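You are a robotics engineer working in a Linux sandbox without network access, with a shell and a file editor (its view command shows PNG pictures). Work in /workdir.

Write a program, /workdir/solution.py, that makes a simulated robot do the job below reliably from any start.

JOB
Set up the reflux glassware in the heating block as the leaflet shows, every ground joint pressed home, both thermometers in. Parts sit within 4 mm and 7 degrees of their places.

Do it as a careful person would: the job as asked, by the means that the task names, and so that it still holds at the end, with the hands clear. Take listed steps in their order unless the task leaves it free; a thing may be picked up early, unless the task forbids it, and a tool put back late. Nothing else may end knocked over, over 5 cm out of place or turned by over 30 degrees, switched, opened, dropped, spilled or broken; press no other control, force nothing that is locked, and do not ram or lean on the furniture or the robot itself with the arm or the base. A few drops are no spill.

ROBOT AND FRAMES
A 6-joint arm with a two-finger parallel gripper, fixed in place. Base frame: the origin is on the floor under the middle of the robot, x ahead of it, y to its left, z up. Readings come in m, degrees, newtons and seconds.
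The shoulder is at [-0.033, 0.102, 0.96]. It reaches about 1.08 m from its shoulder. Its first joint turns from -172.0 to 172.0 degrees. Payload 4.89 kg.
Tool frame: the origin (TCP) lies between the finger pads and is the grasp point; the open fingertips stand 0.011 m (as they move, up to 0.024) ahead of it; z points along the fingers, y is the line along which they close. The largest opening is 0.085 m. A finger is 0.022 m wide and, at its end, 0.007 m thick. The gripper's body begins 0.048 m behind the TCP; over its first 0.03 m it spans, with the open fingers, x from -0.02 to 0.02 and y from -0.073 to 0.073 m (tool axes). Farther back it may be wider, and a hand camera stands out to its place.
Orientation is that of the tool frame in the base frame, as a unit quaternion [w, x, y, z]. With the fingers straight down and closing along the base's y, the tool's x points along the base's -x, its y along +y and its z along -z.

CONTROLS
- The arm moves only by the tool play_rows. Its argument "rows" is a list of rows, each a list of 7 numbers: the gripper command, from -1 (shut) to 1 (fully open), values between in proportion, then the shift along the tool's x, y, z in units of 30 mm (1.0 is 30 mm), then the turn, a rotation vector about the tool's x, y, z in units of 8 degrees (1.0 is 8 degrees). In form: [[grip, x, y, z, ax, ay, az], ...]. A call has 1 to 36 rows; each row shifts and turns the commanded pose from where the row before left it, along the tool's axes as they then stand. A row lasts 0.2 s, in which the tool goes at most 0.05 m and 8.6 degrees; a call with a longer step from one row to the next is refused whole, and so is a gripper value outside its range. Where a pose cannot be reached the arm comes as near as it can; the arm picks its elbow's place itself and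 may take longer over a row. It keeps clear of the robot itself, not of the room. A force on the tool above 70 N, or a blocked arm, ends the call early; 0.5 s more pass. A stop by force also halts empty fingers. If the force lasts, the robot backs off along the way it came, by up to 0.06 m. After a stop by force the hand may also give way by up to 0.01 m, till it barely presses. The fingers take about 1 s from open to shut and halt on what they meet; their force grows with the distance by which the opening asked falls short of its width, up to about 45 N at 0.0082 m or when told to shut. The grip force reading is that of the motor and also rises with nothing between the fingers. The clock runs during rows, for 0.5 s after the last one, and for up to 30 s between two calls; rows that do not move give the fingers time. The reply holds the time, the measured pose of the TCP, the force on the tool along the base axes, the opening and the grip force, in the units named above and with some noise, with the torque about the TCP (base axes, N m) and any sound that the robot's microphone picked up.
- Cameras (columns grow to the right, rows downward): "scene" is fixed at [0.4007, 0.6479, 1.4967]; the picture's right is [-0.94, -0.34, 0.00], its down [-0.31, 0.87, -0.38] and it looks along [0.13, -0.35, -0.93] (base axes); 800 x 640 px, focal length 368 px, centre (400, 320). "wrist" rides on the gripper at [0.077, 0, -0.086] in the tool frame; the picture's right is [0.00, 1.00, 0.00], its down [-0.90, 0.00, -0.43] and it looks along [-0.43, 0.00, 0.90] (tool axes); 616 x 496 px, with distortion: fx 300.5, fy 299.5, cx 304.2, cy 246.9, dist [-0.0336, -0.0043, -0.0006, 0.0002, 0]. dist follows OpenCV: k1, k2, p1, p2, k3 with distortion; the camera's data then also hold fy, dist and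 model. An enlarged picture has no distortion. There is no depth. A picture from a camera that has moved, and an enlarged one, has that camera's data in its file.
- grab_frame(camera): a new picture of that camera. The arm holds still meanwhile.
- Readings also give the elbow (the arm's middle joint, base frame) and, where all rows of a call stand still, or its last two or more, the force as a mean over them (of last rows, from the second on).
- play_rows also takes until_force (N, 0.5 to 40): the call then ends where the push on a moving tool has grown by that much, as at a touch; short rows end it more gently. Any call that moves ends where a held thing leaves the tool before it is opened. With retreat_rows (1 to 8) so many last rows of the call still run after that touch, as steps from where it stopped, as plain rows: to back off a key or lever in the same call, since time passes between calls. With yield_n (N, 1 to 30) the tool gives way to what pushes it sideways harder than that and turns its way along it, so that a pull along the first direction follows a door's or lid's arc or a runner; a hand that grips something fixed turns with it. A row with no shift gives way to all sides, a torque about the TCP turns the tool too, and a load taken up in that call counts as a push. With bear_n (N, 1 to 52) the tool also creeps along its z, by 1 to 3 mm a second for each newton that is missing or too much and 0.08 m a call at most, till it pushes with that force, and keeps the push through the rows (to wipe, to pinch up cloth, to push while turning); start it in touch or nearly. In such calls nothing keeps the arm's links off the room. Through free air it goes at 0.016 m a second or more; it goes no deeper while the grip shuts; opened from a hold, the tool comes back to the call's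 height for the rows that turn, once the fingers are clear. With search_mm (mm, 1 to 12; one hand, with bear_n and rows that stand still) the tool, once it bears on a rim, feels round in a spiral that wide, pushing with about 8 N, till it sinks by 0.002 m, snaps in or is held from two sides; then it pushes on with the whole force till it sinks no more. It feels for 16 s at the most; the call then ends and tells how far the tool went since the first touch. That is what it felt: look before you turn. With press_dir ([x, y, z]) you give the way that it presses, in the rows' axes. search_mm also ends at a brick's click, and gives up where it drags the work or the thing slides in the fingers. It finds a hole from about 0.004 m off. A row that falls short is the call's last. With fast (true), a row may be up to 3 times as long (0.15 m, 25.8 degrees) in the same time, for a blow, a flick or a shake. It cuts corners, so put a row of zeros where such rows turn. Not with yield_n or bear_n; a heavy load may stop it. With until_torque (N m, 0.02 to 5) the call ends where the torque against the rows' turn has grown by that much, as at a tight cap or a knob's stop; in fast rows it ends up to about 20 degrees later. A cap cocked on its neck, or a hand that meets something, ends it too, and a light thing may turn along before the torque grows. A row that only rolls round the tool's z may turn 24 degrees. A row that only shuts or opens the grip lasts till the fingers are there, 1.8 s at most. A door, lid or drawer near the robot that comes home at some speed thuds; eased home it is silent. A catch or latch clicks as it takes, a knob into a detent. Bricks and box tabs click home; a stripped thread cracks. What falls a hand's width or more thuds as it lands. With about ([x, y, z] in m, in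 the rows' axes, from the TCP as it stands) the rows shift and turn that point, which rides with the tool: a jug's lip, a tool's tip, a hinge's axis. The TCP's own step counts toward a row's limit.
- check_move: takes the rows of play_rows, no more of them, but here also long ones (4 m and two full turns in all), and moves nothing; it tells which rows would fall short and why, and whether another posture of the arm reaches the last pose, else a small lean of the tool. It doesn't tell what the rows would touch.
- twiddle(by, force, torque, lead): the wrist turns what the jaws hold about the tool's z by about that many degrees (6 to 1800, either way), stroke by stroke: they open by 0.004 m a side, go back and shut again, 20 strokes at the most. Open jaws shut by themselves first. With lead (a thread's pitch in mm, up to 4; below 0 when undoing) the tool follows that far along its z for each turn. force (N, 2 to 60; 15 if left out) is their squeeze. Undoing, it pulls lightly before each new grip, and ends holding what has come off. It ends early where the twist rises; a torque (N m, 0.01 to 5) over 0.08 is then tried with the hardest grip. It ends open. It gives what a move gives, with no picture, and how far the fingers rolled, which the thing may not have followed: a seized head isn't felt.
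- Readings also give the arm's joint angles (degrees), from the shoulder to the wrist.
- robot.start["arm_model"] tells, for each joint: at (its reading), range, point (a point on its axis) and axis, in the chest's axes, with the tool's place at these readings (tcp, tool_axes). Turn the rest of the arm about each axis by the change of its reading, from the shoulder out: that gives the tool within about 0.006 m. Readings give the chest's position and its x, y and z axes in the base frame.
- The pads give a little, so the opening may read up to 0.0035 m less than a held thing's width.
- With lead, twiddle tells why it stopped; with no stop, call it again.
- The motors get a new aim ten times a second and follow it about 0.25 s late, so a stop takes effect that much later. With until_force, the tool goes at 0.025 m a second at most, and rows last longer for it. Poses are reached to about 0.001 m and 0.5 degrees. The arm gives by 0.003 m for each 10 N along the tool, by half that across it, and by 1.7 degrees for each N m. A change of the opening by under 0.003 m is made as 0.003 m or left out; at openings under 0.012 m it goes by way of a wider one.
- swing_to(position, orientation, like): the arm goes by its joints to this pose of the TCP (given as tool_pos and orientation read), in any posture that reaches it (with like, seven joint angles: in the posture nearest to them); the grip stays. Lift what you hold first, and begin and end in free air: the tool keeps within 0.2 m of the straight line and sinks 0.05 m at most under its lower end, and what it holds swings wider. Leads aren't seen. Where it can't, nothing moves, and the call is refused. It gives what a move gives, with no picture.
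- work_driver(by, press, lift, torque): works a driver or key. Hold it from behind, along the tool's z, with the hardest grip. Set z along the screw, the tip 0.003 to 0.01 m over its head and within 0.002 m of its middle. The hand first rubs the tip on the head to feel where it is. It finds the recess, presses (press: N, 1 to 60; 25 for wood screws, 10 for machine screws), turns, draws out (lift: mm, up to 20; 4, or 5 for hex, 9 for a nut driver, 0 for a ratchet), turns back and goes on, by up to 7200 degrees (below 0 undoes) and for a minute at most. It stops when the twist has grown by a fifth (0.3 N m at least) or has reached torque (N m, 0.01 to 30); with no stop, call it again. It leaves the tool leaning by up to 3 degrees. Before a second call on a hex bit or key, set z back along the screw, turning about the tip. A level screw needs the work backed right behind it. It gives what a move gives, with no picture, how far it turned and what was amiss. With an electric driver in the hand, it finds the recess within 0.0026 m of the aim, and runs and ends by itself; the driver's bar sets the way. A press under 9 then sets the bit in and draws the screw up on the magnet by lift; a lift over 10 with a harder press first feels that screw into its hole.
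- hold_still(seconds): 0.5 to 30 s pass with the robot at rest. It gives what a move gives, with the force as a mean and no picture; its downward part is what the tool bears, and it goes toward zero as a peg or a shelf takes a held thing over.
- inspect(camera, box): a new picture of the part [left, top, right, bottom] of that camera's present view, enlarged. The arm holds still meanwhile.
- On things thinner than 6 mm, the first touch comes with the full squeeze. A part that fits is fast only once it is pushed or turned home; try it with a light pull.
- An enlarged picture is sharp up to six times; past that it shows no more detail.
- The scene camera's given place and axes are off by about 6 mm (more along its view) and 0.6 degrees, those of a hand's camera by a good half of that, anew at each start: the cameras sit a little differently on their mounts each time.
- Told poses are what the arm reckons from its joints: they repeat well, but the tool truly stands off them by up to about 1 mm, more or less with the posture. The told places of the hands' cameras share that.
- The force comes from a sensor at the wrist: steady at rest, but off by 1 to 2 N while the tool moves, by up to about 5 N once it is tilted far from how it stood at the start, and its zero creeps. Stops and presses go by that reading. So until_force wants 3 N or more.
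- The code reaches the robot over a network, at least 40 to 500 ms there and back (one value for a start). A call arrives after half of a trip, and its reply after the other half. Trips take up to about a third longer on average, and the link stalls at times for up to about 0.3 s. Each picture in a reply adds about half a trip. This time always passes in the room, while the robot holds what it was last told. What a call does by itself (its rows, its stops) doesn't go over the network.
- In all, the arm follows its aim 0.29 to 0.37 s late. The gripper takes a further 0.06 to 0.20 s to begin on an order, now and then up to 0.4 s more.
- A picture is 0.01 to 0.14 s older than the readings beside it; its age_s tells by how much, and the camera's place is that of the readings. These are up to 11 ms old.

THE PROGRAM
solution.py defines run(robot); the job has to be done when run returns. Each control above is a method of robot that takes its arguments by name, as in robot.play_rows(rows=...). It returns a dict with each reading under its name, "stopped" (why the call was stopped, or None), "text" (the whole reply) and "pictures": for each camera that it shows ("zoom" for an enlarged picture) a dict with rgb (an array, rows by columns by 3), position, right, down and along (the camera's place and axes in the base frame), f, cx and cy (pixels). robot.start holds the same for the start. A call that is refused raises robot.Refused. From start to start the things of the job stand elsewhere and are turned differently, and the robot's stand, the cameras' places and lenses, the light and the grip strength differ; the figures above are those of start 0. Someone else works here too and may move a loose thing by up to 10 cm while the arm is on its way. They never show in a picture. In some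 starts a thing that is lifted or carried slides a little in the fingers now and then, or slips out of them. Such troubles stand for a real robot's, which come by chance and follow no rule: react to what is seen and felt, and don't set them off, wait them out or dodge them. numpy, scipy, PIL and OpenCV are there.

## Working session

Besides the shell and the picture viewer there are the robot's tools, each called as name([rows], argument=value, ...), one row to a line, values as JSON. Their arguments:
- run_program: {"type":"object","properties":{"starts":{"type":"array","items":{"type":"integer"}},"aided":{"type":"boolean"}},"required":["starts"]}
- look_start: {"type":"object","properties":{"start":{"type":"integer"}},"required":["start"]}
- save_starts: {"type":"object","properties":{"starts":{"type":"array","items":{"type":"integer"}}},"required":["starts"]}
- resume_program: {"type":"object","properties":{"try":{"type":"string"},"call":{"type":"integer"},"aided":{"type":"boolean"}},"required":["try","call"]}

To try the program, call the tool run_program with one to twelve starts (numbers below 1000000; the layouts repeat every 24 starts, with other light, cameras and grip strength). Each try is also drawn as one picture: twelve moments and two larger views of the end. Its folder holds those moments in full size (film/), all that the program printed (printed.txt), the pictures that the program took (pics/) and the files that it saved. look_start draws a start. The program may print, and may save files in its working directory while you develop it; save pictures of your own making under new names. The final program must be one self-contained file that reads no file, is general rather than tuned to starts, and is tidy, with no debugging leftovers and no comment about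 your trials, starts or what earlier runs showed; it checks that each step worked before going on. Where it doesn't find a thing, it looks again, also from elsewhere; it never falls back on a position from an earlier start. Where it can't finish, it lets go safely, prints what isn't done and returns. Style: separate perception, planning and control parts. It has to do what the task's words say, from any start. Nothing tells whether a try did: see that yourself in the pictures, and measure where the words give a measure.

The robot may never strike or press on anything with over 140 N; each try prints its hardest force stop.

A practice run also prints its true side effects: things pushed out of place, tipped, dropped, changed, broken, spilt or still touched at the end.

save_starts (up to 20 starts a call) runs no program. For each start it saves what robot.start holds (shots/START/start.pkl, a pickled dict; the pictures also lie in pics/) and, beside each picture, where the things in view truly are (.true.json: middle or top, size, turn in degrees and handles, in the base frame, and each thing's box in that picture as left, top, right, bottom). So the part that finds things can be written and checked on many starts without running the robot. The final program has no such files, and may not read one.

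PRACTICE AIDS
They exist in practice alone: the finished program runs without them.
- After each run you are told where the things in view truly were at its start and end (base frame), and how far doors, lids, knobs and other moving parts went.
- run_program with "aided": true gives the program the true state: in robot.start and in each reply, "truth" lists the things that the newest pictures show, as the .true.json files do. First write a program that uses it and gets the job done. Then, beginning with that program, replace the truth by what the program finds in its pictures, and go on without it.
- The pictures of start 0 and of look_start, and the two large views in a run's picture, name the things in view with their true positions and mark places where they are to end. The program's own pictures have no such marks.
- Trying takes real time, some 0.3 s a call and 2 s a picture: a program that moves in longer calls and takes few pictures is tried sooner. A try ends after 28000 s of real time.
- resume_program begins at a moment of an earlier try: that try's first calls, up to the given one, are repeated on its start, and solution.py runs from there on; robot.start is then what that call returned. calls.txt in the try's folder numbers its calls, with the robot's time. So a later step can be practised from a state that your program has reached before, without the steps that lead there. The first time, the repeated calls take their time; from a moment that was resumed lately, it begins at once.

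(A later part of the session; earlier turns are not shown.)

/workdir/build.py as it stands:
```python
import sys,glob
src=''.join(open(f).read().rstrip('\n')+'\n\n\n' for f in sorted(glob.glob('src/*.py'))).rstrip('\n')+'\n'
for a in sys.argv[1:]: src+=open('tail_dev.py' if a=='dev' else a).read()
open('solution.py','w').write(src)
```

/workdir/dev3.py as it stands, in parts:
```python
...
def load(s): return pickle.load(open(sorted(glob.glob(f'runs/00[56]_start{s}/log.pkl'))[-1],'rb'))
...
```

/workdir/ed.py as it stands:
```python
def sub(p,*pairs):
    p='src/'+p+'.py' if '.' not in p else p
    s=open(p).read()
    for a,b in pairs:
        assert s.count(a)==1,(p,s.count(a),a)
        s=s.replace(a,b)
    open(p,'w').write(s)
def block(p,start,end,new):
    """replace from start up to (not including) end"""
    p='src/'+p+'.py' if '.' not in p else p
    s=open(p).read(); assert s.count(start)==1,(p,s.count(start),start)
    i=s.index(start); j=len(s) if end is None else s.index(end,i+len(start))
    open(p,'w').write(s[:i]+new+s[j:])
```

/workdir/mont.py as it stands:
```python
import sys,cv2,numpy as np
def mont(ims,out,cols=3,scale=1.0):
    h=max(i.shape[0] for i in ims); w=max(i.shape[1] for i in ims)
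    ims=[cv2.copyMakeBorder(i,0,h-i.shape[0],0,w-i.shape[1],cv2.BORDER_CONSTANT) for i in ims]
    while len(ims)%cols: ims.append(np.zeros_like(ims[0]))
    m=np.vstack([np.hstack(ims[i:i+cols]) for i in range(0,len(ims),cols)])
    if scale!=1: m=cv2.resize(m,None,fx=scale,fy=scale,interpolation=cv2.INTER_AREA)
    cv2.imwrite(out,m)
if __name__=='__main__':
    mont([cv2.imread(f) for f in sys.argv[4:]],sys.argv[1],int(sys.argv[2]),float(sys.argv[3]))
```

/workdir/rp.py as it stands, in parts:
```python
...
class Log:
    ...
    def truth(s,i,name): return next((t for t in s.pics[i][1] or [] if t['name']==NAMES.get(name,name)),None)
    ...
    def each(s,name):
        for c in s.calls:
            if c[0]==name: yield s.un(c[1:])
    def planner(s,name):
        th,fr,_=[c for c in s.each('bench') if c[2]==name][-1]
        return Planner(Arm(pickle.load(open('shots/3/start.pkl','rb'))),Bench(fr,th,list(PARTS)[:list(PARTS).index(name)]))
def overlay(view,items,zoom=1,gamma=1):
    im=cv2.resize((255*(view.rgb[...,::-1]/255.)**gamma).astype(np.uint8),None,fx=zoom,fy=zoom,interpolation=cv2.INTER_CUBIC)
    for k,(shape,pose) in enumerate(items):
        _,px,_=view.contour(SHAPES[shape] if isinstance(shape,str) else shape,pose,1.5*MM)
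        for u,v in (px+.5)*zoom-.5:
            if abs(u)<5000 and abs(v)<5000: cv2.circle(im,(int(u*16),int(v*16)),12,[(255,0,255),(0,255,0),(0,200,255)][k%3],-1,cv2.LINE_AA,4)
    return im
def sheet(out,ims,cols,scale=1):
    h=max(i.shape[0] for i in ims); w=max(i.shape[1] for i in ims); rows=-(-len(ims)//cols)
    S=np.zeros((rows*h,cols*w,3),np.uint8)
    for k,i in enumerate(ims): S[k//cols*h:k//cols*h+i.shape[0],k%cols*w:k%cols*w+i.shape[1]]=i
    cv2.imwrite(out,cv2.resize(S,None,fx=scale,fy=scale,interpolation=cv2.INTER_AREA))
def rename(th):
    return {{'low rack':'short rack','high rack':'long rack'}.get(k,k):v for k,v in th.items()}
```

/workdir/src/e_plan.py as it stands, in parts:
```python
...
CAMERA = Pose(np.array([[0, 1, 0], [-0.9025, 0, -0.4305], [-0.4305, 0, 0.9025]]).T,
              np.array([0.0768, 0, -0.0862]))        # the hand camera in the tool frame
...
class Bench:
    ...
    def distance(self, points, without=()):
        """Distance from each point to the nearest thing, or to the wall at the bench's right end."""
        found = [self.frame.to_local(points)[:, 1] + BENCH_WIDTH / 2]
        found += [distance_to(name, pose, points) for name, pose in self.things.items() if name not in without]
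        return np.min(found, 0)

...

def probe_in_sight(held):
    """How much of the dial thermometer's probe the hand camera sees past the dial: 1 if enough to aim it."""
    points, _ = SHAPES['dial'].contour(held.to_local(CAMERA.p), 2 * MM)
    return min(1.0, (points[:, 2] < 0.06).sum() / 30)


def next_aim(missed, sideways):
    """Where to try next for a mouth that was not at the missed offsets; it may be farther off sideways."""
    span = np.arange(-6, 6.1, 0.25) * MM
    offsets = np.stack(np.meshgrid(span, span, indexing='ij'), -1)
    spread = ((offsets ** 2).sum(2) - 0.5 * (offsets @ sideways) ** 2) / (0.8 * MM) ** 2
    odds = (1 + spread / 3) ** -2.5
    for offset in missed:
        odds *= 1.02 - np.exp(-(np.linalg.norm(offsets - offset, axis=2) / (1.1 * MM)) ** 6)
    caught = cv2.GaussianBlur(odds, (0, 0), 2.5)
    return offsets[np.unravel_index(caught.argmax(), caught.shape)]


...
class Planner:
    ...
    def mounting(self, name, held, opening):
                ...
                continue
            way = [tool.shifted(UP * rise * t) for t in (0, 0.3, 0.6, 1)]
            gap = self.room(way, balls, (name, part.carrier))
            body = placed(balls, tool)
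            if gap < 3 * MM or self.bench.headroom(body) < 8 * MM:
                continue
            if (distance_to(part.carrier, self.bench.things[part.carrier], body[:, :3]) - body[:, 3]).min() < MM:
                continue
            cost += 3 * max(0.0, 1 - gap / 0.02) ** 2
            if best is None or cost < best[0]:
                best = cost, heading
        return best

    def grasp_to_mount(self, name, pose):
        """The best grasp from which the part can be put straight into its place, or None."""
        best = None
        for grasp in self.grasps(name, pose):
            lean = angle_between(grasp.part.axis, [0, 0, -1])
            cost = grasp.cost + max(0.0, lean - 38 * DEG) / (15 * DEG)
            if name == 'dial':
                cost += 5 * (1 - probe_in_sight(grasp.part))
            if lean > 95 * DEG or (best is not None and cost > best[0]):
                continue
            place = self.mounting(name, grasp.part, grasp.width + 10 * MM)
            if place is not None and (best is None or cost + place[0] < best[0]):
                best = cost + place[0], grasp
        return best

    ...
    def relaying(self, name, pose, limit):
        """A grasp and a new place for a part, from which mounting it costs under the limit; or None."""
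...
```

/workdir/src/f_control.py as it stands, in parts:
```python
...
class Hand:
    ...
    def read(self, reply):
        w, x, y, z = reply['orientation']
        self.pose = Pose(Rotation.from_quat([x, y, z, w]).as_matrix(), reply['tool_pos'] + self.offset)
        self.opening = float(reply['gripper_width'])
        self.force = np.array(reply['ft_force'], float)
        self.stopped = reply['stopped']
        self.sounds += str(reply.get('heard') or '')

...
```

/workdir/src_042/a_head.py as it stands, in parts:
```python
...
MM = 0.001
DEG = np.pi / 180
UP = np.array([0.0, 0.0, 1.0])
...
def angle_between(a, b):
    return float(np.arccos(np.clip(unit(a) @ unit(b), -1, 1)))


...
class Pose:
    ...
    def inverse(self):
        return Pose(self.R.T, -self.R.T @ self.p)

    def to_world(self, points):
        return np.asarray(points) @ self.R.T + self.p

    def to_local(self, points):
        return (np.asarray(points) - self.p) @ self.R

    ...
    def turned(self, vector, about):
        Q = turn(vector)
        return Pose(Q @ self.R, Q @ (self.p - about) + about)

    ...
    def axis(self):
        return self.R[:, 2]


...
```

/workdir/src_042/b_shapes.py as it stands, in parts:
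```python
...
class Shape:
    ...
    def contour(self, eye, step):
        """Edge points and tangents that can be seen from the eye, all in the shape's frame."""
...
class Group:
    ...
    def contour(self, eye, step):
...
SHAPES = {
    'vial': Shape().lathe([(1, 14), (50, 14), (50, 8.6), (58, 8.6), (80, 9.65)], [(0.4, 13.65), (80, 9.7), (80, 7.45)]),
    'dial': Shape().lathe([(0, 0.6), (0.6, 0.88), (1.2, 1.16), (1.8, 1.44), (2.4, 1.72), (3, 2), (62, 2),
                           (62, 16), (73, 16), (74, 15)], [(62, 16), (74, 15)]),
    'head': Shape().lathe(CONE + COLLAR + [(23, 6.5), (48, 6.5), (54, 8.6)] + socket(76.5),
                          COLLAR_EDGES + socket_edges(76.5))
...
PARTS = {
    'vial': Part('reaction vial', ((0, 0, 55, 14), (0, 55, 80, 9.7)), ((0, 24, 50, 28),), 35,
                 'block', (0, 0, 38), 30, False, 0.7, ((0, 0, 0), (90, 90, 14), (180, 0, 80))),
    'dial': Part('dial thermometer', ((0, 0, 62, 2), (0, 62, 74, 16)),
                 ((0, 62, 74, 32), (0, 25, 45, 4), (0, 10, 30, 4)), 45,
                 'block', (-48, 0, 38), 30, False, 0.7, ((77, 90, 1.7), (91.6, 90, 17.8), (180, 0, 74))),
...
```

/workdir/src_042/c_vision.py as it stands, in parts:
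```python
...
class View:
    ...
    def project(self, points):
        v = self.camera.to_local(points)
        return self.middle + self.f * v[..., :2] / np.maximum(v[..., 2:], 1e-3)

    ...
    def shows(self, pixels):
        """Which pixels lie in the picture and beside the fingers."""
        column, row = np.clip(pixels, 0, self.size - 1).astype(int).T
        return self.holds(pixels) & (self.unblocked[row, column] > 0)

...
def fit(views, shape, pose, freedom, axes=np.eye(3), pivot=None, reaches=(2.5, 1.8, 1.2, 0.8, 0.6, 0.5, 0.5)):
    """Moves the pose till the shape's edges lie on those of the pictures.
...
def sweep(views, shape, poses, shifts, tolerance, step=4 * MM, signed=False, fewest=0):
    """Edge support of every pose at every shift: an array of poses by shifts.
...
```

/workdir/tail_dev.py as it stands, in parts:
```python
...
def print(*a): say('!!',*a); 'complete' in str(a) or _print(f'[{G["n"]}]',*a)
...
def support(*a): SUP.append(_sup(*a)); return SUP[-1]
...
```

```bash
cd /workdir && cat > e34.py <<'EOF'
exec(open('rp.py').read())
import os
for d in sorted(glob.glob('runs/0[34]*')):
    if not os.path.exists(d+'/log.pkl') or '043_start217' in d or int(d[5:8])<32: continue
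    L=Log(d)
    try: H=[(a,r) for a,k,r in L.each('find_in_hand') if a[1]=='dial']
    except Exception as e: continue
    for n,(a,r) in enumerate(H):
        vs,_,tool,gr=a[:4]; part=PARTS['dial']; shape=SHAPES['dial']
        out=[]
        for fr in ([0.5*MM,1*MM,0.5*MM,0.5*DEG,2*DEG,0.5*DEG],[2*MM,1*MM,2*MM,0.5*DEG,5*DEG,0.5*DEG]):
            p=fit(vs,shape,tool@gr,fr,tool.R,part.grip,(1.5,1.2,1,0.7,0.5,0.4))
            q=tool.inverse()@p; side=np.cross([0,1,0],gr.axis)
            out.append(f'tip {(q.p-gr.p)@side/MM:5.1f} {(q.p-gr.p)@gr.axis/MM:5.1f} turn {np.cross(gr.axis,q.axis)[1]/DEG:5.1f} sup {support(vs,shape,p):.2f}')
        t=L.truth(vs[0].index,'dial')
        print(d[5:],n,f'lean {np.arctan2(gr.axis[0],-gr.axis[2])/DEG:4.0f} | now tip {(r.p-gr.p)@side/MM:5.1f} {(r.p-gr.p)@gr.axis/MM:5.1f} sup {support(vs,shape,tool@r):.2f} |',' | '.join(out),t and t['tilt'])
EOF
python e34.py
```

```text
032_start108 0 lean  -72 | now tip  -0.0   0.1 sup 0.75 | tip  -0.3   0.2 turn   0.4 sup 0.76 | tip  -0.2   0.3 turn   0.5 sup 0.76 1
032_start12 0 lean  -71 | now tip   0.1   0.5 sup 0.75 | tip  -0.9   0.4 turn   0.4 sup 0.75 | tip  -1.0   0.4 turn   0.4 sup 0.75 0
032_start133 0 lean  -32 | now tip   0.1   0.1 sup 0.87 | tip   0.3   0.4 turn  -0.3 sup 0.85 | tip   0.2   0.4 turn  -0.3 sup 0.85 0
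032_start160 0 lean  -57 | now tip   0.6   0.2 sup 0.75 | tip  -0.1   0.2 turn   0.3 sup 0.72 | tip   0.1   0.2 turn   0.4 sup 0.73 0
033_start96 0 lean  -47 | now tip  -0.5   1.0 sup 0.80 | tip  -0.5   0.8 turn   1.7 sup 0.82 | tip   0.6   0.0 turn   3.4 sup 0.80 None
033_start97 0 lean  -47 | now tip   0.4   0.0 sup 0.76 | tip   1.4  -0.0 turn  -0.8 sup 0.76 | tip   2.1  -0.1 turn  -0.9 sup 0.77 None
033_start98 0 lean  -32 | now tip  -0.0   0.1 sup 0.90 | tip  -0.4   0.4 turn  -0.1 sup 0.90 | tip  -0.5   0.4 turn  -0.1 sup 0.90 None
033_start99 0 lean  -32 | now tip   0.0   0.4 sup 0.93 | tip   0.4   0.5 turn  -0.3 sup 0.93 | tip   0.4   0.6 turn  -0.3 sup 0.93 None
034_start100 0 lean   67 | now tip  -0.1   0.0 sup 0.88 | tip  -4.4  -1.0 turn   3.1 sup 0.88 | tip  -4.6  -1.2 turn   3.1 sup 0.88 None
034_start101 0 lean  -32 | now tip   0.2   0.1 sup 0.86 | tip   0.3   0.2 turn   0.1 sup 0.86 | tip   0.2   0.2 turn   0.1 sup 0.86 None
034_start102 0 lean  -32 | now tip  -0.0   0.1 sup 0.93 | tip  -0.1   0.4 turn  -0.3 sup 0.93 | tip  -0.1   0.4 turn  -0.4 sup 0.93 None
034_start103 0 lean  -32 | now tip   0.5   0.2 sup 0.84 | tip   0.6   0.5 turn  -0.3 sup 0.84 | tip   0.6   0.5 turn  -0.1 sup 0.85 None
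035_start104 0 lean  -32 | now tip  -0.0  -0.0 sup 0.89 | tip  -0.1   0.0 turn   0.3 sup 0.89 | tip  -0.1   0.0 turn   0.4 sup 0.89 None
035_start105 0 lean  -32 | now tip   0.0  -0.3 sup 0.86 | tip   0.9  -0.5 turn  -0.7 sup 0.85 | tip   1.0  -0.6 turn  -0.7 sup 0.85 None
035_start106 0 lean  -40 | now tip   0.0  -0.1 sup 0.72 | tip   1.0  -0.2 turn  -1.5 sup 0.68 | tip   1.2  -0.4 turn  -1.0 sup 0.70 None
036_start101 0 lean  -32 | now tip   0.2   0.6 sup 0.85 | tip   0.4   0.7 turn   0.1 sup 0.85 | tip   0.4   0.7 turn   0.1 sup 0.85 None
036_start107 0 lean  -39 | now tip  -0.1   0.4 sup 0.84 | tip  -0.4   0.6 turn   0.4 sup 0.85 | tip  -0.4   0.6 turn   0.4 sup 0.85 None
036_start110 0 lean  -40 | now tip   0.1   0.7 sup 0.93 | tip  -0.1   1.0 turn  -0.3 sup 0.93 | tip  -0.3   1.1 turn   0.1 sup 0.93 None
036_start111 0 lean  -32 | now tip  -0.4  -0.2 sup 0.93 | tip  -1.2   0.1 turn   0.3 sup 0.93 | tip  -1.4   0.2 turn   0.0 sup 0.93 None
040_start22 0 lean  -54 | now tip   0.1   0.1 sup 0.63 | tip   0.9   0.2 turn  -0.0 sup 0.64 | tip   7.0   0.9 turn  -2.9 sup 0.73 1
041_start46 0 lean  -40 | now tip   7.7  -1.2 sup 0.79 | tip   5.5  -0.6 turn  -4.4 sup 0.79 | tip   5.7  -0.6 turn  -4.4 sup 0.79 4
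042_start44 0 lean   21 | now tip  -0.0  -1.2 sup 0.87 | tip  -0.2  -1.6 turn   0.2 sup 0.88 | tip  -0.1  -2.1 turn   0.3 sup 0.88 3
042_start44 1 lean   21 | now tip   0.6  -4.0 sup 0.87 | tip  -0.2  -1.7 turn   0.2 sup 0.88 | tip  -0.1  -2.2 turn   0.3 sup 0.88 3
042_start44 2 lean   21 | now tip   0.0  -4.0 sup 0.84 | tip  -0.2  -1.7 turn   0.2 sup 0.85 | tip  -0.1  -2.2 turn   0.2 sup 0.85 3
042_start44 3 lean   21 | now tip   0.5  -3.9 sup 0.87 | tip  -0.2  -1.6 turn   0.2 sup 0.88 | tip  -0.1  -2.2 turn   0.3 sup 0.89 2
042_start44 4 lean   21 | now tip   0.6  -3.9 sup 0.86 | tip  -0.2  -1.6 turn   0.2 sup 0.88 | tip  -0.1  -2.1 turn   0.2 sup 0.88 3
042_start44 5 lean  -39 | now tip  -0.1  -0.3 sup 0.79 | tip  -0.1  -0.3 turn   0.3 sup 0.80 | tip   0.7  -1.1 turn   1.3 sup 0.77 0
042_start46 0 lean  -47 | now tip   0.3  -0.1 sup 0.67 | tip  -2.6  -0.6 turn   2.9 sup 0.64 | tip   1.1  -1.0 turn   2.2 sup 0.71 1
042_start46 1 lean  -47 | now tip   0.1  -0.7 sup 0.58 | tip   4.7   0.5 turn  -3.2 sup 0.57 | tip   8.9   0.3 turn  -3.9 sup 0.59 0
042_start46 2 lean  -47 | now tip   2.8  -1.2 sup 0.58 | tip   2.2  -0.0 turn  -0.8 sup 0.57 | tip   6.0  -0.3 turn  -1.5 sup 0.62 1
043_start220 0 lean  -67 | now tip  -0.6   0.2 sup 0.69 | tip  -8.5   0.7 turn   8.2 sup 0.80 | tip  -7.8   1.0 turn   8.5 sup 0.85 None
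043_start220 1 lean  -67 | now tip  -0.8   0.3 sup 0.70 | tip  -8.0   0.8 turn   8.2 sup 0.82 | tip  -7.9   1.0 turn   8.5 sup 0.82 None
043_start220 2 lean  -67 | now tip  -4.2   0.5 sup 0.82 | tip  -8.1   0.8 turn   8.2 sup 0.81 | tip  -7.8   1.0 turn   8.5 sup 0.82 None
043_start220 3 lean  -67 | now tip  -0.3   0.1 sup 0.71 | tip  -7.9   0.9 turn   8.2 sup 0.84 | tip  -7.7   1.0 turn   8.5 sup 0.84 None
043_start220 4 lean  -67 | now tip   0.1   0.0 sup 0.53 | tip   4.2  -0.4 turn  -3.0 sup 0.61 | tip   6.4  -0.3 turn  -5.4 sup 0.64 None
043_start220 5 lean  -40 | now tip  -0.1  -0.1 sup 0.83 | tip  -0.7   0.1 turn   0.3 sup 0.82 | tip  -0.7   0.1 turn   0.3 sup 0.82 None
043_start236 0 lean  -32 | now tip   0.1   0.0 sup 0.87 | tip   0.1   0.1 turn  -0.2 sup 0.86 | tip   0.0   0.1 turn  -0.2 sup 0.86 None
043_start238 0 lean  -47 | now tip   0.1   1.3 sup 0.70 | tip  -2.6   0.9 turn   3.3 sup 0.70 | tip   0.6   0.6 turn   3.0 sup 0.74 None
043_start238 1 lean  -47 | now tip   0.7   0.7 sup 0.74 | tip  -0.9   1.0 turn   1.9 sup 0.70 | tip   0.2   0.7 turn   3.0 sup 0.74 None
043_start238 2 lean  -47 | now tip   6.4   0.1 sup 0.75 | tip  -2.7   0.7 turn   3.1 sup 0.64 | tip  -0.4   0.5 turn   3.0 sup 0.65 None
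043_start238 3 lean  -47 | now tip  -0.1   0.6 sup 0.59 | tip  -2.9   0.7 turn   3.1 sup 0.62 | tip  -0.8   0.5 turn   3.0 sup 0.65 None
043_start238 4 lean  -47 | now tip  -0.6   0.5 sup 0.73 | tip  -3.4   0.7 turn   3.2 sup 0.76 | tip  -3.3   0.7 turn   3.2 sup 0.76 None
043_start238 5 lean  -39 | now tip  -0.2  -0.2 sup 0.69 | tip  -1.0  -0.3 turn   0.9 sup 0.71 | tip   2.6  -0.9 turn  -0.1 sup 0.71 None
048_start217 0 lean  -47 | now tip   0.0  -0.5 sup 0.69 | tip   1.9  -0.4 turn  -0.6 sup 0.70 | tip   5.8  -0.8 turn  -1.5 sup 0.74 0
048_start220 0 lean  -67 | now tip   0.2   0.6 sup 0.85 | tip   0.5   0.7 turn   0.0 sup 0.86 | tip   0.6   0.7 turn   0.1 sup 0.87 1
048_start238 0 lean  -47 | now tip  -0.0  -0.1 sup 0.68 | tip  -4.1  -0.4 turn   3.6 sup 0.70 | tip  -0.6  -0.7 turn   2.8 sup 0.71 1
```

```bash
cd /workdir && cat > e32.py <<'EOF'
exec(open('rp.py').read())
ims=[]
for run,ks in (('043_start238',(1,3)),('048_start238',(0,))):
    L=Log(run)
    H=[(a,r) for a,k,r in L.each('find_in_hand') if a[1]=='dial']
    for k in ks:
        a,r=H[k]; vs,_,tool,gr=a[:4]
        def crop(v,pt,h,z):
            im=overlay(v,[('dial',tool@gr)],z,0.5); c=(v.project(pt)*z).astype(int)
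            return im[max(c[1]-h,0):c[1]+h,max(c[0]-300,0):c[0]+300]
        ims+=[crop(vs[0],(tool@gr).to_world([0,0,0.066]),170,3),crop(vs[1],(tool@gr).p,170,3)]
sheet('o.png',ims,2,1)
EOF
python e32.py
```

```text
(no output)
```

View /workdir/o.png

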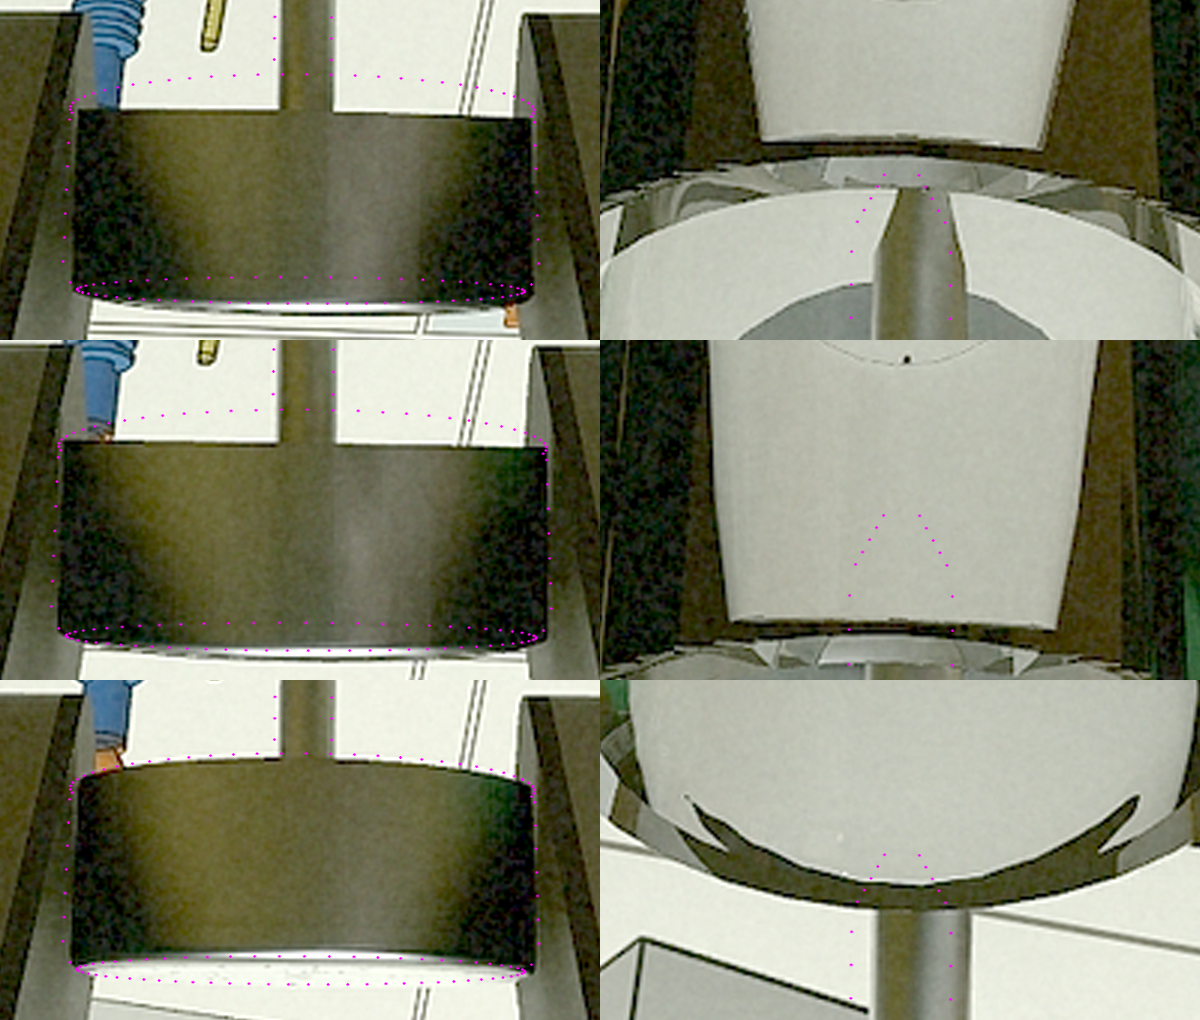

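```bash
cd /workdir && cat > e35.py <<'EOF'
exec(open('rp.py').read())
import os
def land(a):
    vs,name,tool,gr=a[:4]; part,shape=PARTS[name],SHAPES[name]
    pose=fit(vs,shape,tool@gr,[0,1*MM,0,0.3*DEG,0,0.3*DEG],tool.R,part.grip,(1.5,1,0.7,0.5)); step=0.7*MM
    grip,hinge=pose.to_world(part.grip),tool.R[:,1]
    turns=np.arange(-40,41)*step/part.grip[2]; turns=turns[np.abs(turns)<16*DEG]
    across,along=np.array(list(product(np.arange(-16,17)*step,np.arange(-42,15)*step))).T
    slides=across[:,None]*np.cross(hinge,pose.axis)+along[:,None]*pose.axis
    poses=[pose.turned(hinge*t,grip) for t in turns]
    seen=sum(v.shows(v.contour(shape,pose,2*MM)[1]).sum() for v in vs)
    sc=sweep(vs,shape,poses,slides,0.35*MM,2*MM,fewest=seen)/part.clear
    ends=tool.to_local(np.array([o.p for o in poses])[:,None]+slides)
    return turns/DEG,across/MM,along/MM,sc,ends
if __name__=='__main__':
  out=[]
  for d in sorted(glob.glob('runs/0[234]*')):
    if not os.path.exists(d+'/log.pkl') or '043_start217' in d or int(d[5:8])<29: continue
    L=Log(d)
    try: H=[(a,r) for a,k,r in L.each('find_in_hand')]
    except Exception as e: continue
    for n,(a,r) in enumerate(H):
        if len(a)<6: continue
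        t,ac,al,sc,ends=land(a); tr=L.truth(a[0][0].index,a[1])
        out.append((d[5:],a[1],np.arctan2(a[3].axis[0],-a[3].axis[2])/DEG,a[4],a[5],t,ac,al,sc.astype(np.float16),a[3].p,a[3].axis,tr and tr['tilt']))
  pickle.dump(out,open('land.pkl','wb')); print(len(out))
EOF
time python e35.py
cat > e36.py <<'EOF'
import pickle,numpy as np
np.set_printoptions(linewidth=220,suppress=True,precision=1)
for run,name,lean,doubt,touch,t,ac,al,sc,p,ax,tilt in pickle.load(open('land.pkl','rb')):
    sc=sc.astype(float)
    near=(np.abs(ac)<0.8)&(np.abs(al)<1.5); prof=sc[:,near].max(1); null=prof[np.abs(t)<0.7].max()
    i,j=np.unravel_index(sc.argmax(),sc.shape)
    if name=='dial' or prof.max()-null>0.04:
        print(f'{run:14}{name:9} lean {lean:4.0f} null {null:.2f} pure turn {t[prof.argmax()]:5.1f} +{prof.max()-null:.2f} | best +{sc.max()-null:.2f} at {t[i]:.1f} {ac[j]:.1f} {al[j]:.1f} tilt {tilt}')
EOF
python e36.py
```

```text
249
029_start51   condenser lean   -0 null 0.50 pure turn  11.4 +0.30 | best +0.59 at -10.3 -11.2 -29.4 tilt 2
029_start51   condenser lean   -0 null 0.31 pure turn  10.3 +0.42 | best +0.62 at -15.2 6.3 -29.4 tilt 2
029_start52   dial      lean   67 null 1.18 pure turn   0.0 +0.00 | best +0.00 at 0.0 0.0 -1.4 tilt 1
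029_start54   dial      lean  -32 null 1.19 pure turn   0.6 +0.00 | best +0.00 at 0.6 0.7 0.0 tilt 0
029_start54   tube      lean  -70 null 0.68 pure turn  -4.2 +0.08 | best +0.08 at -4.2 1.4 1.4 tilt 1
029_start74   dial      lean  -32 null 1.22 pure turn   0.0 +0.00 | best +0.00 at 0.0 0.7 -0.7 tilt 0
030_start32   dial      lean  -47 null 0.92 pure turn   0.6 +0.00 | best +0.03 at 1.8 4.9 -0.7 tilt 0
030_start33   dial      lean   57 null 1.18 pure turn   1.2 +0.02 | best +0.02 at 1.2 0.0 -0.7 tilt 1
030_start33   dial      lean   57 null 1.21 pure turn   1.2 +0.00 | best +0.00 at 1.2 0.0 -0.7 tilt 1
030_start33   dial      lean   57 null 1.19 pure turn   1.2 +0.01 | best +0.02 at 2.9 -0.7 -3.5 tilt 1
030_start33   tube      lean  -38 null 0.74 pure turn  -1.7 +0.04 | best +0.10 at -0.8 2.1 -1.4 tilt 2
030_start51   dial      lean  -39 null 1.22 pure turn   1.2 +0.00 | best +0.00 at 1.2 0.7 -0.7 tilt 1
032_start108  dial      lean  -72 null 0.98 pure turn   0.6 +0.00 | best +0.00 at 0.6 0.0 0.0 tilt 1
032_start108  tube      lean  -70 null 0.89 pure turn  -4.2 +0.05 | best +0.09 at -4.2 2.8 1.4 tilt 2
032_start12   dial      lean  -71 null 1.02 pure turn   0.0 +0.00 | best +0.00 at 1.8 9.1 3.5 tilt 0
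032_start12   tube      lean  -70 null 0.81 pure turn  -3.3 +0.08 | best +0.08 at -3.3 1.4 1.4 tilt 2
032_start133  dial      lean  -32 null 1.22 pure turn   0.6 +0.00 | best +0.00 at 0.6 0.7 0.0 tilt 0
032_start160  dial      lean  -57 null 0.95 pure turn  -2.9 +0.04 | best +0.04 at -2.9 -0.7 0.7 tilt 0
033_start96   dial      lean  -47 null 1.10 pure turn   1.2 +0.01 | best +0.01 at 1.2 0.0 1.4 tilt None
033_start97   vial      lean   -0 null 1.08 pure turn  -1.1 +0.04 | best +0.04 at -1.1 0.7 0.7 tilt None
033_start97   dial      lean  -47 null 1.00 pure turn  -4.7 +0.05 | best +0.14 at 2.9 9.1 -1.4 tilt None
033_start98   dial      lean  -32 null 1.22 pure turn   0.6 +0.00 | best +0.00 at 0.6 0.7 0.0 tilt None
033_start99   dial      lean  -32 null 1.26 pure turn   0.6 +0.00 | best +0.01 at 0.6 1.4 0.0 tilt None
034_start100  dial      lean   67 null 1.27 pure turn   0.0 +0.00 | best +0.00 at 0.0 -1.4 -2.8 tilt None
034_start100  adapter   lean  -60 null 0.90 pure turn  -3.8 +0.08 | best +0.08 at -3.8 0.7 0.0 tilt None
034_start101  dial      lean  -32 null 1.13 pure turn  -0.6 +0.00 | best +0.00 at -0.6 0.0 0.0 tilt None
034_start102  dial      lean  -32 null 1.31 pure turn   0.6 +0.00 | best +0.00 at 0.6 0.7 0.0 tilt None
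034_start103  dial      lean  -32 null 1.14 pure turn  -0.6 +0.00 | best +0.01 at -0.6 3.5 -0.7 tilt None
034_start103  stem      lean   12 null 0.87 pure turn  -2.0 +0.06 | best +0.06 at -2.0 0.0 0.0 tilt None
035_start104  dial      lean  -32 null 1.21 pure turn   0.0 +0.00 | best +0.00 at 0.0 0.0 0.0 tilt None
035_start105  dial      lean  -32 null 1.18 pure turn  -0.6 +0.00 | best +0.00 at -0.6 0.7 -0.7 tilt None
035_start106  dial      lean  -40 null 0.95 pure turn   0.0 +0.00 | best +0.02 at 0.0 1.4 -0.7 tilt None
036_start101  dial      lean  -32 null 1.14 pure turn   0.0 +0.00 | best +0.01 at 0.6 1.4 0.0 tilt None
036_start107  dial      lean  -39 null 1.09 pure turn   0.6 +0.00 | best +0.00 at 0.6 -0.7 0.7 tilt None
036_start110  dial      lean  -40 null 1.25 pure turn   0.0 +0.00 | best +0.00 at 0.0 0.0 0.7 tilt None
036_start111  dial      lean  -32 null 1.27 pure turn   0.0 +0.00 | best +0.00 at 0.0 -0.7 0.0 tilt None
040_start22   dial      lean  -54 null 0.84 pure turn  -3.5 +0.05 | best +0.26 at -5.3 11.2 1.4 tilt 1
041_start44   vial      lean    0 null 0.97 pure turn  -2.2 +0.06 | best +0.06 at -2.2 0.7 1.4 tilt 0
041_start46   dial      lean  -40 null 0.79 pure turn  -4.1 +0.22 | best +0.26 at -4.7 4.2 -1.4 tilt 4
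041_start46   head      lean  -45 null 0.74 pure turn  -7.9 +0.05 | best +0.54 at 2.4 2.1 2.8 tilt 1
042_start44   dial      lean   21 null 1.21 pure turn   0.6 +0.00 | best +0.00 at 1.8 0.7 -4.2 tilt 3
042_start44   dial      lean   21 null 1.20 pure turn   0.0 +0.00 | best +0.00 at 0.0 0.0 -1.4 tilt 3
042_start44   dial      lean   21 null 1.18 pure turn   0.0 +0.00 | best +0.01 at 0.6 0.7 -4.2 tilt 3
042_start44   dial      lean   21 null 1.22 pure turn   0.6 +0.00 | best +0.00 at 0.6 0.0 -1.4 tilt 2
042_start44   dial      lean   21 null 1.20 pure turn   0.0 +0.00 | best +0.00 at 1.2 0.7 -4.9 tilt 3
042_start44   dial      lean  -39 null 1.07 pure turn   1.2 +0.00 | best +0.01 at 1.2 1.4 -0.7 tilt 0
042_start46   dial      lean  -47 null 0.90 pure turn  -5.9 +0.04 | best +0.21 at 2.4 9.1 -1.4 tilt 1
042_start46   dial      lean  -47 null 0.76 pure turn   2.9 +0.04 | best +0.22 at -8.8 11.2 0.7 tilt 0
042_start46   dial      lean  -47 null 0.75 pure turn   0.0 +0.00 | best +0.16 at -13.0 7.7 2.1 tilt 1
043_start220  dial      lean  -67 null 0.97 pure turn   7.1 +0.14 | best +0.16 at 8.3 4.9 0.7 tilt None
043_start220  dial      lean  -67 null 0.96 pure turn   4.7 +0.14 | best +0.17 at 8.3 4.2 0.7 tilt None
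043_start220  dial      lean  -67 null 0.96 pure turn   4.7 +0.13 | best +0.17 at 8.3 4.2 0.7 tilt None
043_start220  dial      lean  -67 null 0.99 pure turn   5.3 +0.13 | best +0.17 at 8.3 3.5 0.7 tilt None
043_start220  dial      lean  -67 null 0.82 pure turn  -4.7 +0.06 | best +0.28 at 8.8 6.3 -3.5 tilt None
043_start220  dial      lean  -40 null 1.11 pure turn   0.6 +0.00 | best +0.02 at 5.9 11.2 -4.2 tilt None
043_start220  tube      lean  -38 null 0.62 pure turn   2.5 +0.05 | best +0.38 at 0.0 1.4 -3.5 tilt None
043_start236  dial      lean  -32 null 1.20 pure turn   0.0 +0.00 | best +0.00 at 0.0 0.7 0.0 tilt None
043_start238  dial      lean  -47 null 0.89 pure turn   2.4 +0.01 | best +0.19 at 3.5 10.5 0.0 tilt None
043_start238  dial      lean  -47 null 0.96 pure turn   1.2 +0.01 | best +0.08 at 3.5 6.3 0.0 tilt None
043_start238  dial      lean  -47 null 0.80 pure turn   3.5 +0.03 | best +0.19 at 1.8 10.5 0.0 tilt None
043_start238  dial      lean  -47 null 0.80 pure turn   2.4 +0.03 | best +0.12 at 1.2 11.2 0.0 tilt None
043_start238  dial      lean  -47 null 0.97 pure turn   2.9 +0.07 | best +0.08 at 3.5 2.8 0.0 tilt None
043_start238  dial      lean  -39 null 0.91 pure turn   1.8 +0.01 | best +0.05 at 7.1 9.8 -4.2 tilt None
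043_start238  tube      lean  -38 null 0.61 pure turn  -1.7 +0.08 | best +0.14 at 0.8 3.5 -1.4 tilt None
048_start217  dial      lean  -47 null 0.87 pure turn  -7.1 +0.11 | best +0.18 at -2.4 8.4 -1.4 tilt 0
048_start220  dial      lean  -67 null 1.13 pure turn   0.0 +0.00 | best +0.00 at 0.0 0.7 0.7 tilt 1
048_start238  dial      lean  -47 null 0.87 pure turn   3.5 +0.09 | best +0.21 at 1.2 9.8 -1.4 tilt 1
real	5m52.755s
user	4m52.054s
sys	0m14.615s
```

```bash
cd /workdir && cat > ch9.py <<'EOF'
from ed import *
block('e_plan','def probe_in_sight(held):','def next_aim','''def probe_in_sight(held):
    """Whether the hand camera can tell how the dial thermometer's probe points: not end-on, not side-on."""
    return 35 * DEG < angle_between(held.axis, CAMERA.p) < 84 * DEG


''')
sub('e_plan',("""            if name == 'dial':
                cost += 5 * (1 - probe_in_sight(grasp.part))
""","""            if name == 'dial' and not probe_in_sight(grasp.part):
                cost += 5
"""),
("""            cost += 3 * max(0.0, 1 - gap / 0.02) ** 2
            if best is None or cost < best[0]:
                best = cost, heading""",
"""            sight = np.linspace(way[-1].to_world(CAMERA.p), pose.to_world(UP * part.depth * MM), 30)
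            blocked = self.bench.distance(sight, (name, part.carrier)).min() < 4 * MM
            cost += 3 * max(0.0, 1 - gap / 0.02) ** 2 + blocked
            if best is None or cost < best[0]:
                best = cost, heading"""))
EOF
python ch9.py
cat > e29.py <<'EOF'
exec(open('rp.py').read())
import os
seen=set()
for d in sorted(glob.glob('runs/0[234]*'),reverse=True):
    lay=int(d.split('start')[1])%24
    if lay in seen or not os.path.exists(d+'/log.pkl'): continue
    try:
        L=Log(d); P=L.planner('dial'); P.bench.things=rename(P.bench.things)
        pose=[r for a,k,r in L.each('refine') if a[1]=='dial'][0][1]
    except Exception as e: print(d,'skip',repr(e)[:50]); continue
    seen.add(lay); P.bench.things['dial']=pose; t=time.time()
    r=P.grasp_to_mount('dial',pose)
    f=lambda r:None if r is None else f'cost {r[0]:.1f} ax {r[1].part.axis}'
    cost=np.inf if r is None else r[0]
    rel=P.relaying('dial',pose,min(cost-2,6)) if cost>4.5 else '-'
    print(lay,f'tilt {angle_between(pose.axis,UP)/DEG:.0f}',f(r),'relay',rel if rel in('-',None) else f'{rel[0].cost:.1f} w {rel[0].width/MM:.0f} -> '+f(P.grasp_to_mount('dial',rel[1])),f'{time.time()-t:.0f}s',flush=True)
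EOF
python e29.py
```

```text
22 tilt 92 cost 5.0 ax [-0.64  0.   -0.77] relay 0.0 w 32 -> cost 1.9 ax [-0.53  0.   -0.85] 11s
4 tilt 77 cost 4.4 ax [-0.64  0.   -0.77] relay - 3s
1 tilt 77 cost 2.1 ax [-0.42 -0.   -0.91] relay - 2s
20 tilt 44 cost 9.7 ax [ 0.81 -0.   -0.58] relay 3.6 w 32 -> cost 0.8 ax [-0.53  0.   -0.85] 19s
15 tilt 77 None relay 5.3 w 4 -> cost 1.5 ax [-0.53  0.   -0.85] 4s
14 tilt 92 cost 5.7 ax [ 0.99  0.   -0.15] relay 0.0 w 32 -> cost 0.9 ax [-0.53  0.   -0.85] 8s
11 tilt 92 cost 0.5 ax [-0.64  0.   -0.77] relay - 2s
5 tilt 92 cost 7.3 ax [ 0.99  0.   -0.15] relay 1.5 w 32 -> cost 0.9 ax [-0.53  0.   -0.85] 11s
10 tilt 77 cost 0.2 ax [-0.53  0.   -0.85] relay - 2s
9 tilt 92 cost 10.4 ax [-0.95  0.   -0.32] relay 0.3 w 32 -> cost 0.9 ax [-0.53  0.   -0.85] 11s
8 tilt 92 cost 6.1 ax [ 0.99  0.   -0.15] relay 0.0 w 32 -> cost 0.9 ax [-0.53  0.   -0.85] 7s
7 tilt 77 cost 0.0 ax [-0.53 -0.   -0.85] relay - 3s
6 tilt 77 cost 10.1 ax [-0.73  0.   -0.68] relay 1.9 w 32 -> cost 0.9 ax [-0.53  0.   -0.85] 7s
3 tilt 77 cost 0.0 ax [-0.53  0.   -0.85] relay - 2s
2 tilt 92 None relay 0.0 w 32 -> cost 0.8 ax [-0.53  0.   -0.85] 8s
0 tilt 92 cost 3.4 ax [ 0.99  0.   -0.15] relay - 2s
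16 tilt 77 cost 4.3 ax [-0.64  0.   -0.77] relay - 2s
13 tilt 77 cost 7.0 ax [ 0.97 -0.   -0.22] relay 0.2 w 32 -> cost 0.9 ax [-0.53  0.   -0.85] 5s
12 tilt 92 cost 6.1 ax [ 0.99 -0.   -0.15] relay 0.0 w 32 -> cost 0.9 ax [-0.53  0.   -0.85] 11s
```

```bash
cd /workdir && python build.py dev && rm -rf src_049 && cp -r src src_049
```

```text
(no output)
```

run_program(starts=[240,241,242,243,244,245])

```text
start 240: the program ran to its end; ended at 738 s after 325 calls; force stops 0; side effects: none; picture: runs/049_start240/film.png
truly, at the start (base frame, m): heating block middle [0.509, 0.442, 0.759], turned 108.0 degrees; reaction vial middle [0.416, 0.623, 0.78], turned -129.0 degrees; stem thermometer middle [0.794, 0.431, 0.831], turned -50.0 degrees; dial thermometer middle [0.603, 0.292, 0.757], turned -163.0 degrees; two-necked head middle [0.825, 0.225, 0.749], turned -57.0 degrees; thermometer adapter middle [0.421, 0.547, 0.751], turned -104.0 degrees; air condenser middle [0.451, 0.731, 0.811], turned -11.0 degrees; drying tube middle [0.659, 0.591, 0.75], turned -61.0 degrees
truly, at the end (base frame, m): heating block middle [0.509, 0.442, 0.759], turned 108.0 degrees; reaction vial middle [0.508, 0.443, 0.788], turned -151.0 degrees; stem thermometer middle [0.507, 0.445, 0.862], turned 58.0 degrees; dial thermometer middle [0.522, 0.397, 0.785], turned -180.0 degrees; two-necked head middle [0.5, 0.465, 0.849], turned 109.0 degrees; thermometer adapter middle [0.507, 0.447, 0.885], turned -37.0 degrees; air condenser middle [0.492, 0.488, 0.927], turned 94.0 degrees; drying tube middle [0.491, 0.491, 1.003], turned -162.0 degrees
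[106] Setback with the dial thermometer: it has been moved.
[325] snaps 4 END mounted 7 clock 738 cpu 261 rss 494

start 241: the program ran to its end; ended at 899 s after 314 calls; force stops 0; side effects: none; picture: runs/049_start241/film.png
truly, at the start (base frame, m): heating block middle [0.606, 0.464, 0.759], turned -136.0 degrees; reaction vial middle [0.317, 0.798, 0.78], turned -55.0 degrees; stem thermometer middle [0.851, 0.407, 0.831], turned -47.0 degrees; dial thermometer middle [0.782, 0.254, 0.75], turned -91.0 degrees; two-necked head middle [0.726, 0.488, 0.749], turned 149.0 degrees; thermometer adapter middle [0.483, 0.628, 0.751], turned -163.0 degrees; air condenser middle [0.453, 0.795, 0.811], turned -38.0 degrees; drying tube middle [0.504, 0.493, 0.75], turned 25.0 degrees
truly, at the end (base frame, m): heating block middle [0.606, 0.464, 0.759], turned -136.0 degrees; reaction vial middle [0.606, 0.463, 0.788], turned -55.0 degrees; stem thermometer middle [0.605, 0.46, 0.862], turned 174.0 degrees; dial thermometer middle [0.642, 0.497, 0.785], turned -3.0 degrees; two-necked head middle [0.59, 0.447, 0.849], turned -137.0 degrees; thermometer adapter middle [0.604, 0.46, 0.885], turned -37.0 degrees; air condenser middle [0.573, 0.43, 0.927], turned -84.0 degrees; drying tube middle [0.571, 0.428, 1.004], turned -12.0 degrees
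[314] snaps 4 END mounted 7 clock 898 cpu 184 rss 491

start 242: the program ran to its end; ended at 945 s after 329 calls; force stops 0; side effects: none; picture: runs/049_start242/film.png
truly, at the start (base frame, m): heating block middle [0.751, 0.188, 0.759], turned -80.0 degrees; reaction vial middle [0.616, 0.48, 0.78], turned -7.0 degrees; stem thermometer middle [0.815, 0.329, 0.831], turned -31.0 degrees; dial thermometer middle [0.93, 0.248, 0.757], turned 164.0 degrees; two-necked head middle [0.52, 0.468, 0.749], turned 36.0 degrees; thermometer adapter middle [0.432, 0.421, 0.751], turned -44.0 degrees; air condenser middle [0.512, 0.761, 0.811], turned -62.0 degrees; drying tube middle [0.397, 0.647, 0.75], turned -150.0 degrees
truly, at the end (base frame, m): heating block middle [0.751, 0.188, 0.759], turned -80.0 degrees; reaction vial middle [0.751, 0.187, 0.788], turned 159.0 degrees; stem thermometer middle [0.753, 0.184, 0.862], turned -111.0 degrees; dial thermometer middle [0.742, 0.234, 0.785], turned 18.0 degrees; two-necked head middle [0.756, 0.164, 0.849], turned -81.0 degrees; thermometer adapter middle [0.753, 0.183, 0.885], turned 79.0 degrees; air condenser middle [0.76, 0.14, 0.927], turned -92.0 degrees; drying tube middle [0.761, 0.138, 1.004], turned 80.0 degrees
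[329] snaps 4 END mounted 7 clock 944 cpu 209 rss 498

start 243: the program ran to its end; ended at 686 s after 296 calls; force stops 0; side effects: none; picture: runs/049_start243/film.png
truly, at the start (base frame, m): heating block middle [0.467, 0.508, 0.759], turned 12.0 degrees; reaction vial middle [0.614, 0.288, 0.78], turned -63.0 degrees; stem thermometer middle [0.861, 0.387, 0.831], turned -56.0 degrees; dial thermometer middle [0.838, 0.195, 0.75], turned -53.0 degrees; two-necked head middle [0.701, 0.23, 0.749], turned -162.0 degrees; thermometer adapter middle [0.539, 0.414, 0.751], turned 68.0 degrees; air condenser middle [0.447, 0.78, 0.811], turned -58.0 degrees; drying tube middle [0.736, 0.537, 0.75], turned -126.0 degrees
truly, at the end (base frame, m): heating block middle [0.467, 0.508, 0.759], turned 12.0 degrees; reaction vial middle [0.467, 0.509, 0.788], turned 24.0 degrees; stem thermometer middle [0.471, 0.51, 0.862], turned -50.0 degrees; dial thermometer middle [0.42, 0.498, 0.785], turned 83.0 degrees; two-necked head middle [0.491, 0.514, 0.849], turned 11.0 degrees; thermometer adapter middle [0.471, 0.51, 0.885], turned 98.0 degrees; air condenser middle [0.514, 0.519, 0.927], turned 63.0 degrees; drying tube middle [0.517, 0.521, 1.003], turned 112.0 degrees
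[296] snaps 4 END mounted 7 clock 686 cpu 201 rss 495

start 244: the program ran to its end; ended at 969 s after 414 calls; force stops 0; side effects: none; picture: runs/049_start244/film.png
truly, at the start (base frame, m): heating block middle [0.62, 0.619, 0.759], turned 15.0 degrees; reaction vial middle [0.412, 0.667, 0.78], turned 71.0 degrees; stem thermometer middle [0.661, 0.299, 0.831], turned -75.0 degrees; dial thermometer middle [0.717, 0.573, 0.75], turned 63.0 degrees; two-necked head middle [0.498, 0.404, 0.749], turned 55.0 degrees; thermometer adapter middle [0.368, 0.862, 0.751], turned -31.0 degrees; air condenser middle [0.456, 0.824, 0.811], turned -53.0 degrees; drying tube middle [0.512, 0.534, 0.75], turned -128.0 degrees; glassware stand middle [0.657, 0.32, 0.765], turned -75.0 degrees
truly, at the end (base frame, m): heating block middle [0.62, 0.619, 0.759], turned 15.0 degrees; reaction vial middle [0.621, 0.619, 0.788], turned -70.0 degrees; stem thermometer middle [0.623, 0.619, 0.862], turned 84.0 degrees; dial thermometer middle [0.575, 0.606, 0.785], turned 47.0 degrees; two-necked head middle [0.643, 0.624, 0.849], turned 15.0 degrees; thermometer adapter middle [0.624, 0.619, 0.885], turned -21.0 degrees; air condenser middle [0.666, 0.63, 0.927], turned -109.0 degrees; drying tube middle [0.668, 0.63, 1.004], turned 165.0 degrees
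[137] Setback with the two-necked head: it slipped out of the fingers.
[196]    STOPPED stopped in row 5: the held thing left the tool; the commanded pose is now the me
[197] Setback with the thermometer adapter: it slipped out of the fingers.
[246]    STOPPED stopped in row 6: the held thing left the tool; the commanded pose is now the me
[247] Setback with the thermometer adapter: it slipped out of the fingers.
[414] snaps 4 END mounted 7 clock 968 cpu 249 rss 510

start 245: the program ran to its end; ended at 875 s after 317 calls; force stops 0; side effects: none; picture: runs/049_start245/film.png
truly, at the start (base frame, m): heating block middle [0.632, 0.429, 0.759], turned 37.0 degrees; reaction vial middle [0.577, 0.293, 0.78], turned 29.0 degrees; stem thermometer middle [0.899, 0.207, 0.831], turned -39.0 degrees; dial thermometer middle [0.745, 0.332, 0.757], turned 137.0 degrees; two-necked head middle [0.687, 0.25, 0.749], turned -157.0 degrees; thermometer adapter middle [0.492, 0.405, 0.751], turned -93.0 degrees; air condenser middle [0.533, 0.649, 0.811], turned -67.0 degrees; drying tube middle [0.737, 0.389, 0.75], turned -148.0 degrees
truly, at the end (base frame, m): heating block middle [0.632, 0.429, 0.759], turned 37.0 degrees; reaction vial middle [0.633, 0.43, 0.788], turned 139.0 degrees; stem thermometer middle [0.635, 0.432, 0.862], turned -1.0 degrees; dial thermometer middle [0.594, 0.401, 0.785], turned 63.0 degrees; two-necked head middle [0.652, 0.444, 0.849], turned 35.0 degrees; thermometer adapter middle [0.636, 0.433, 0.885], turned 142.0 degrees; air condenser middle [0.672, 0.458, 0.927], turned -18.0 degrees; drying tube middle [0.674, 0.461, 1.003], turned -122.0 degrees
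[317] snaps 4 END mounted 7 clock 874 cpu 205 rss 497
```

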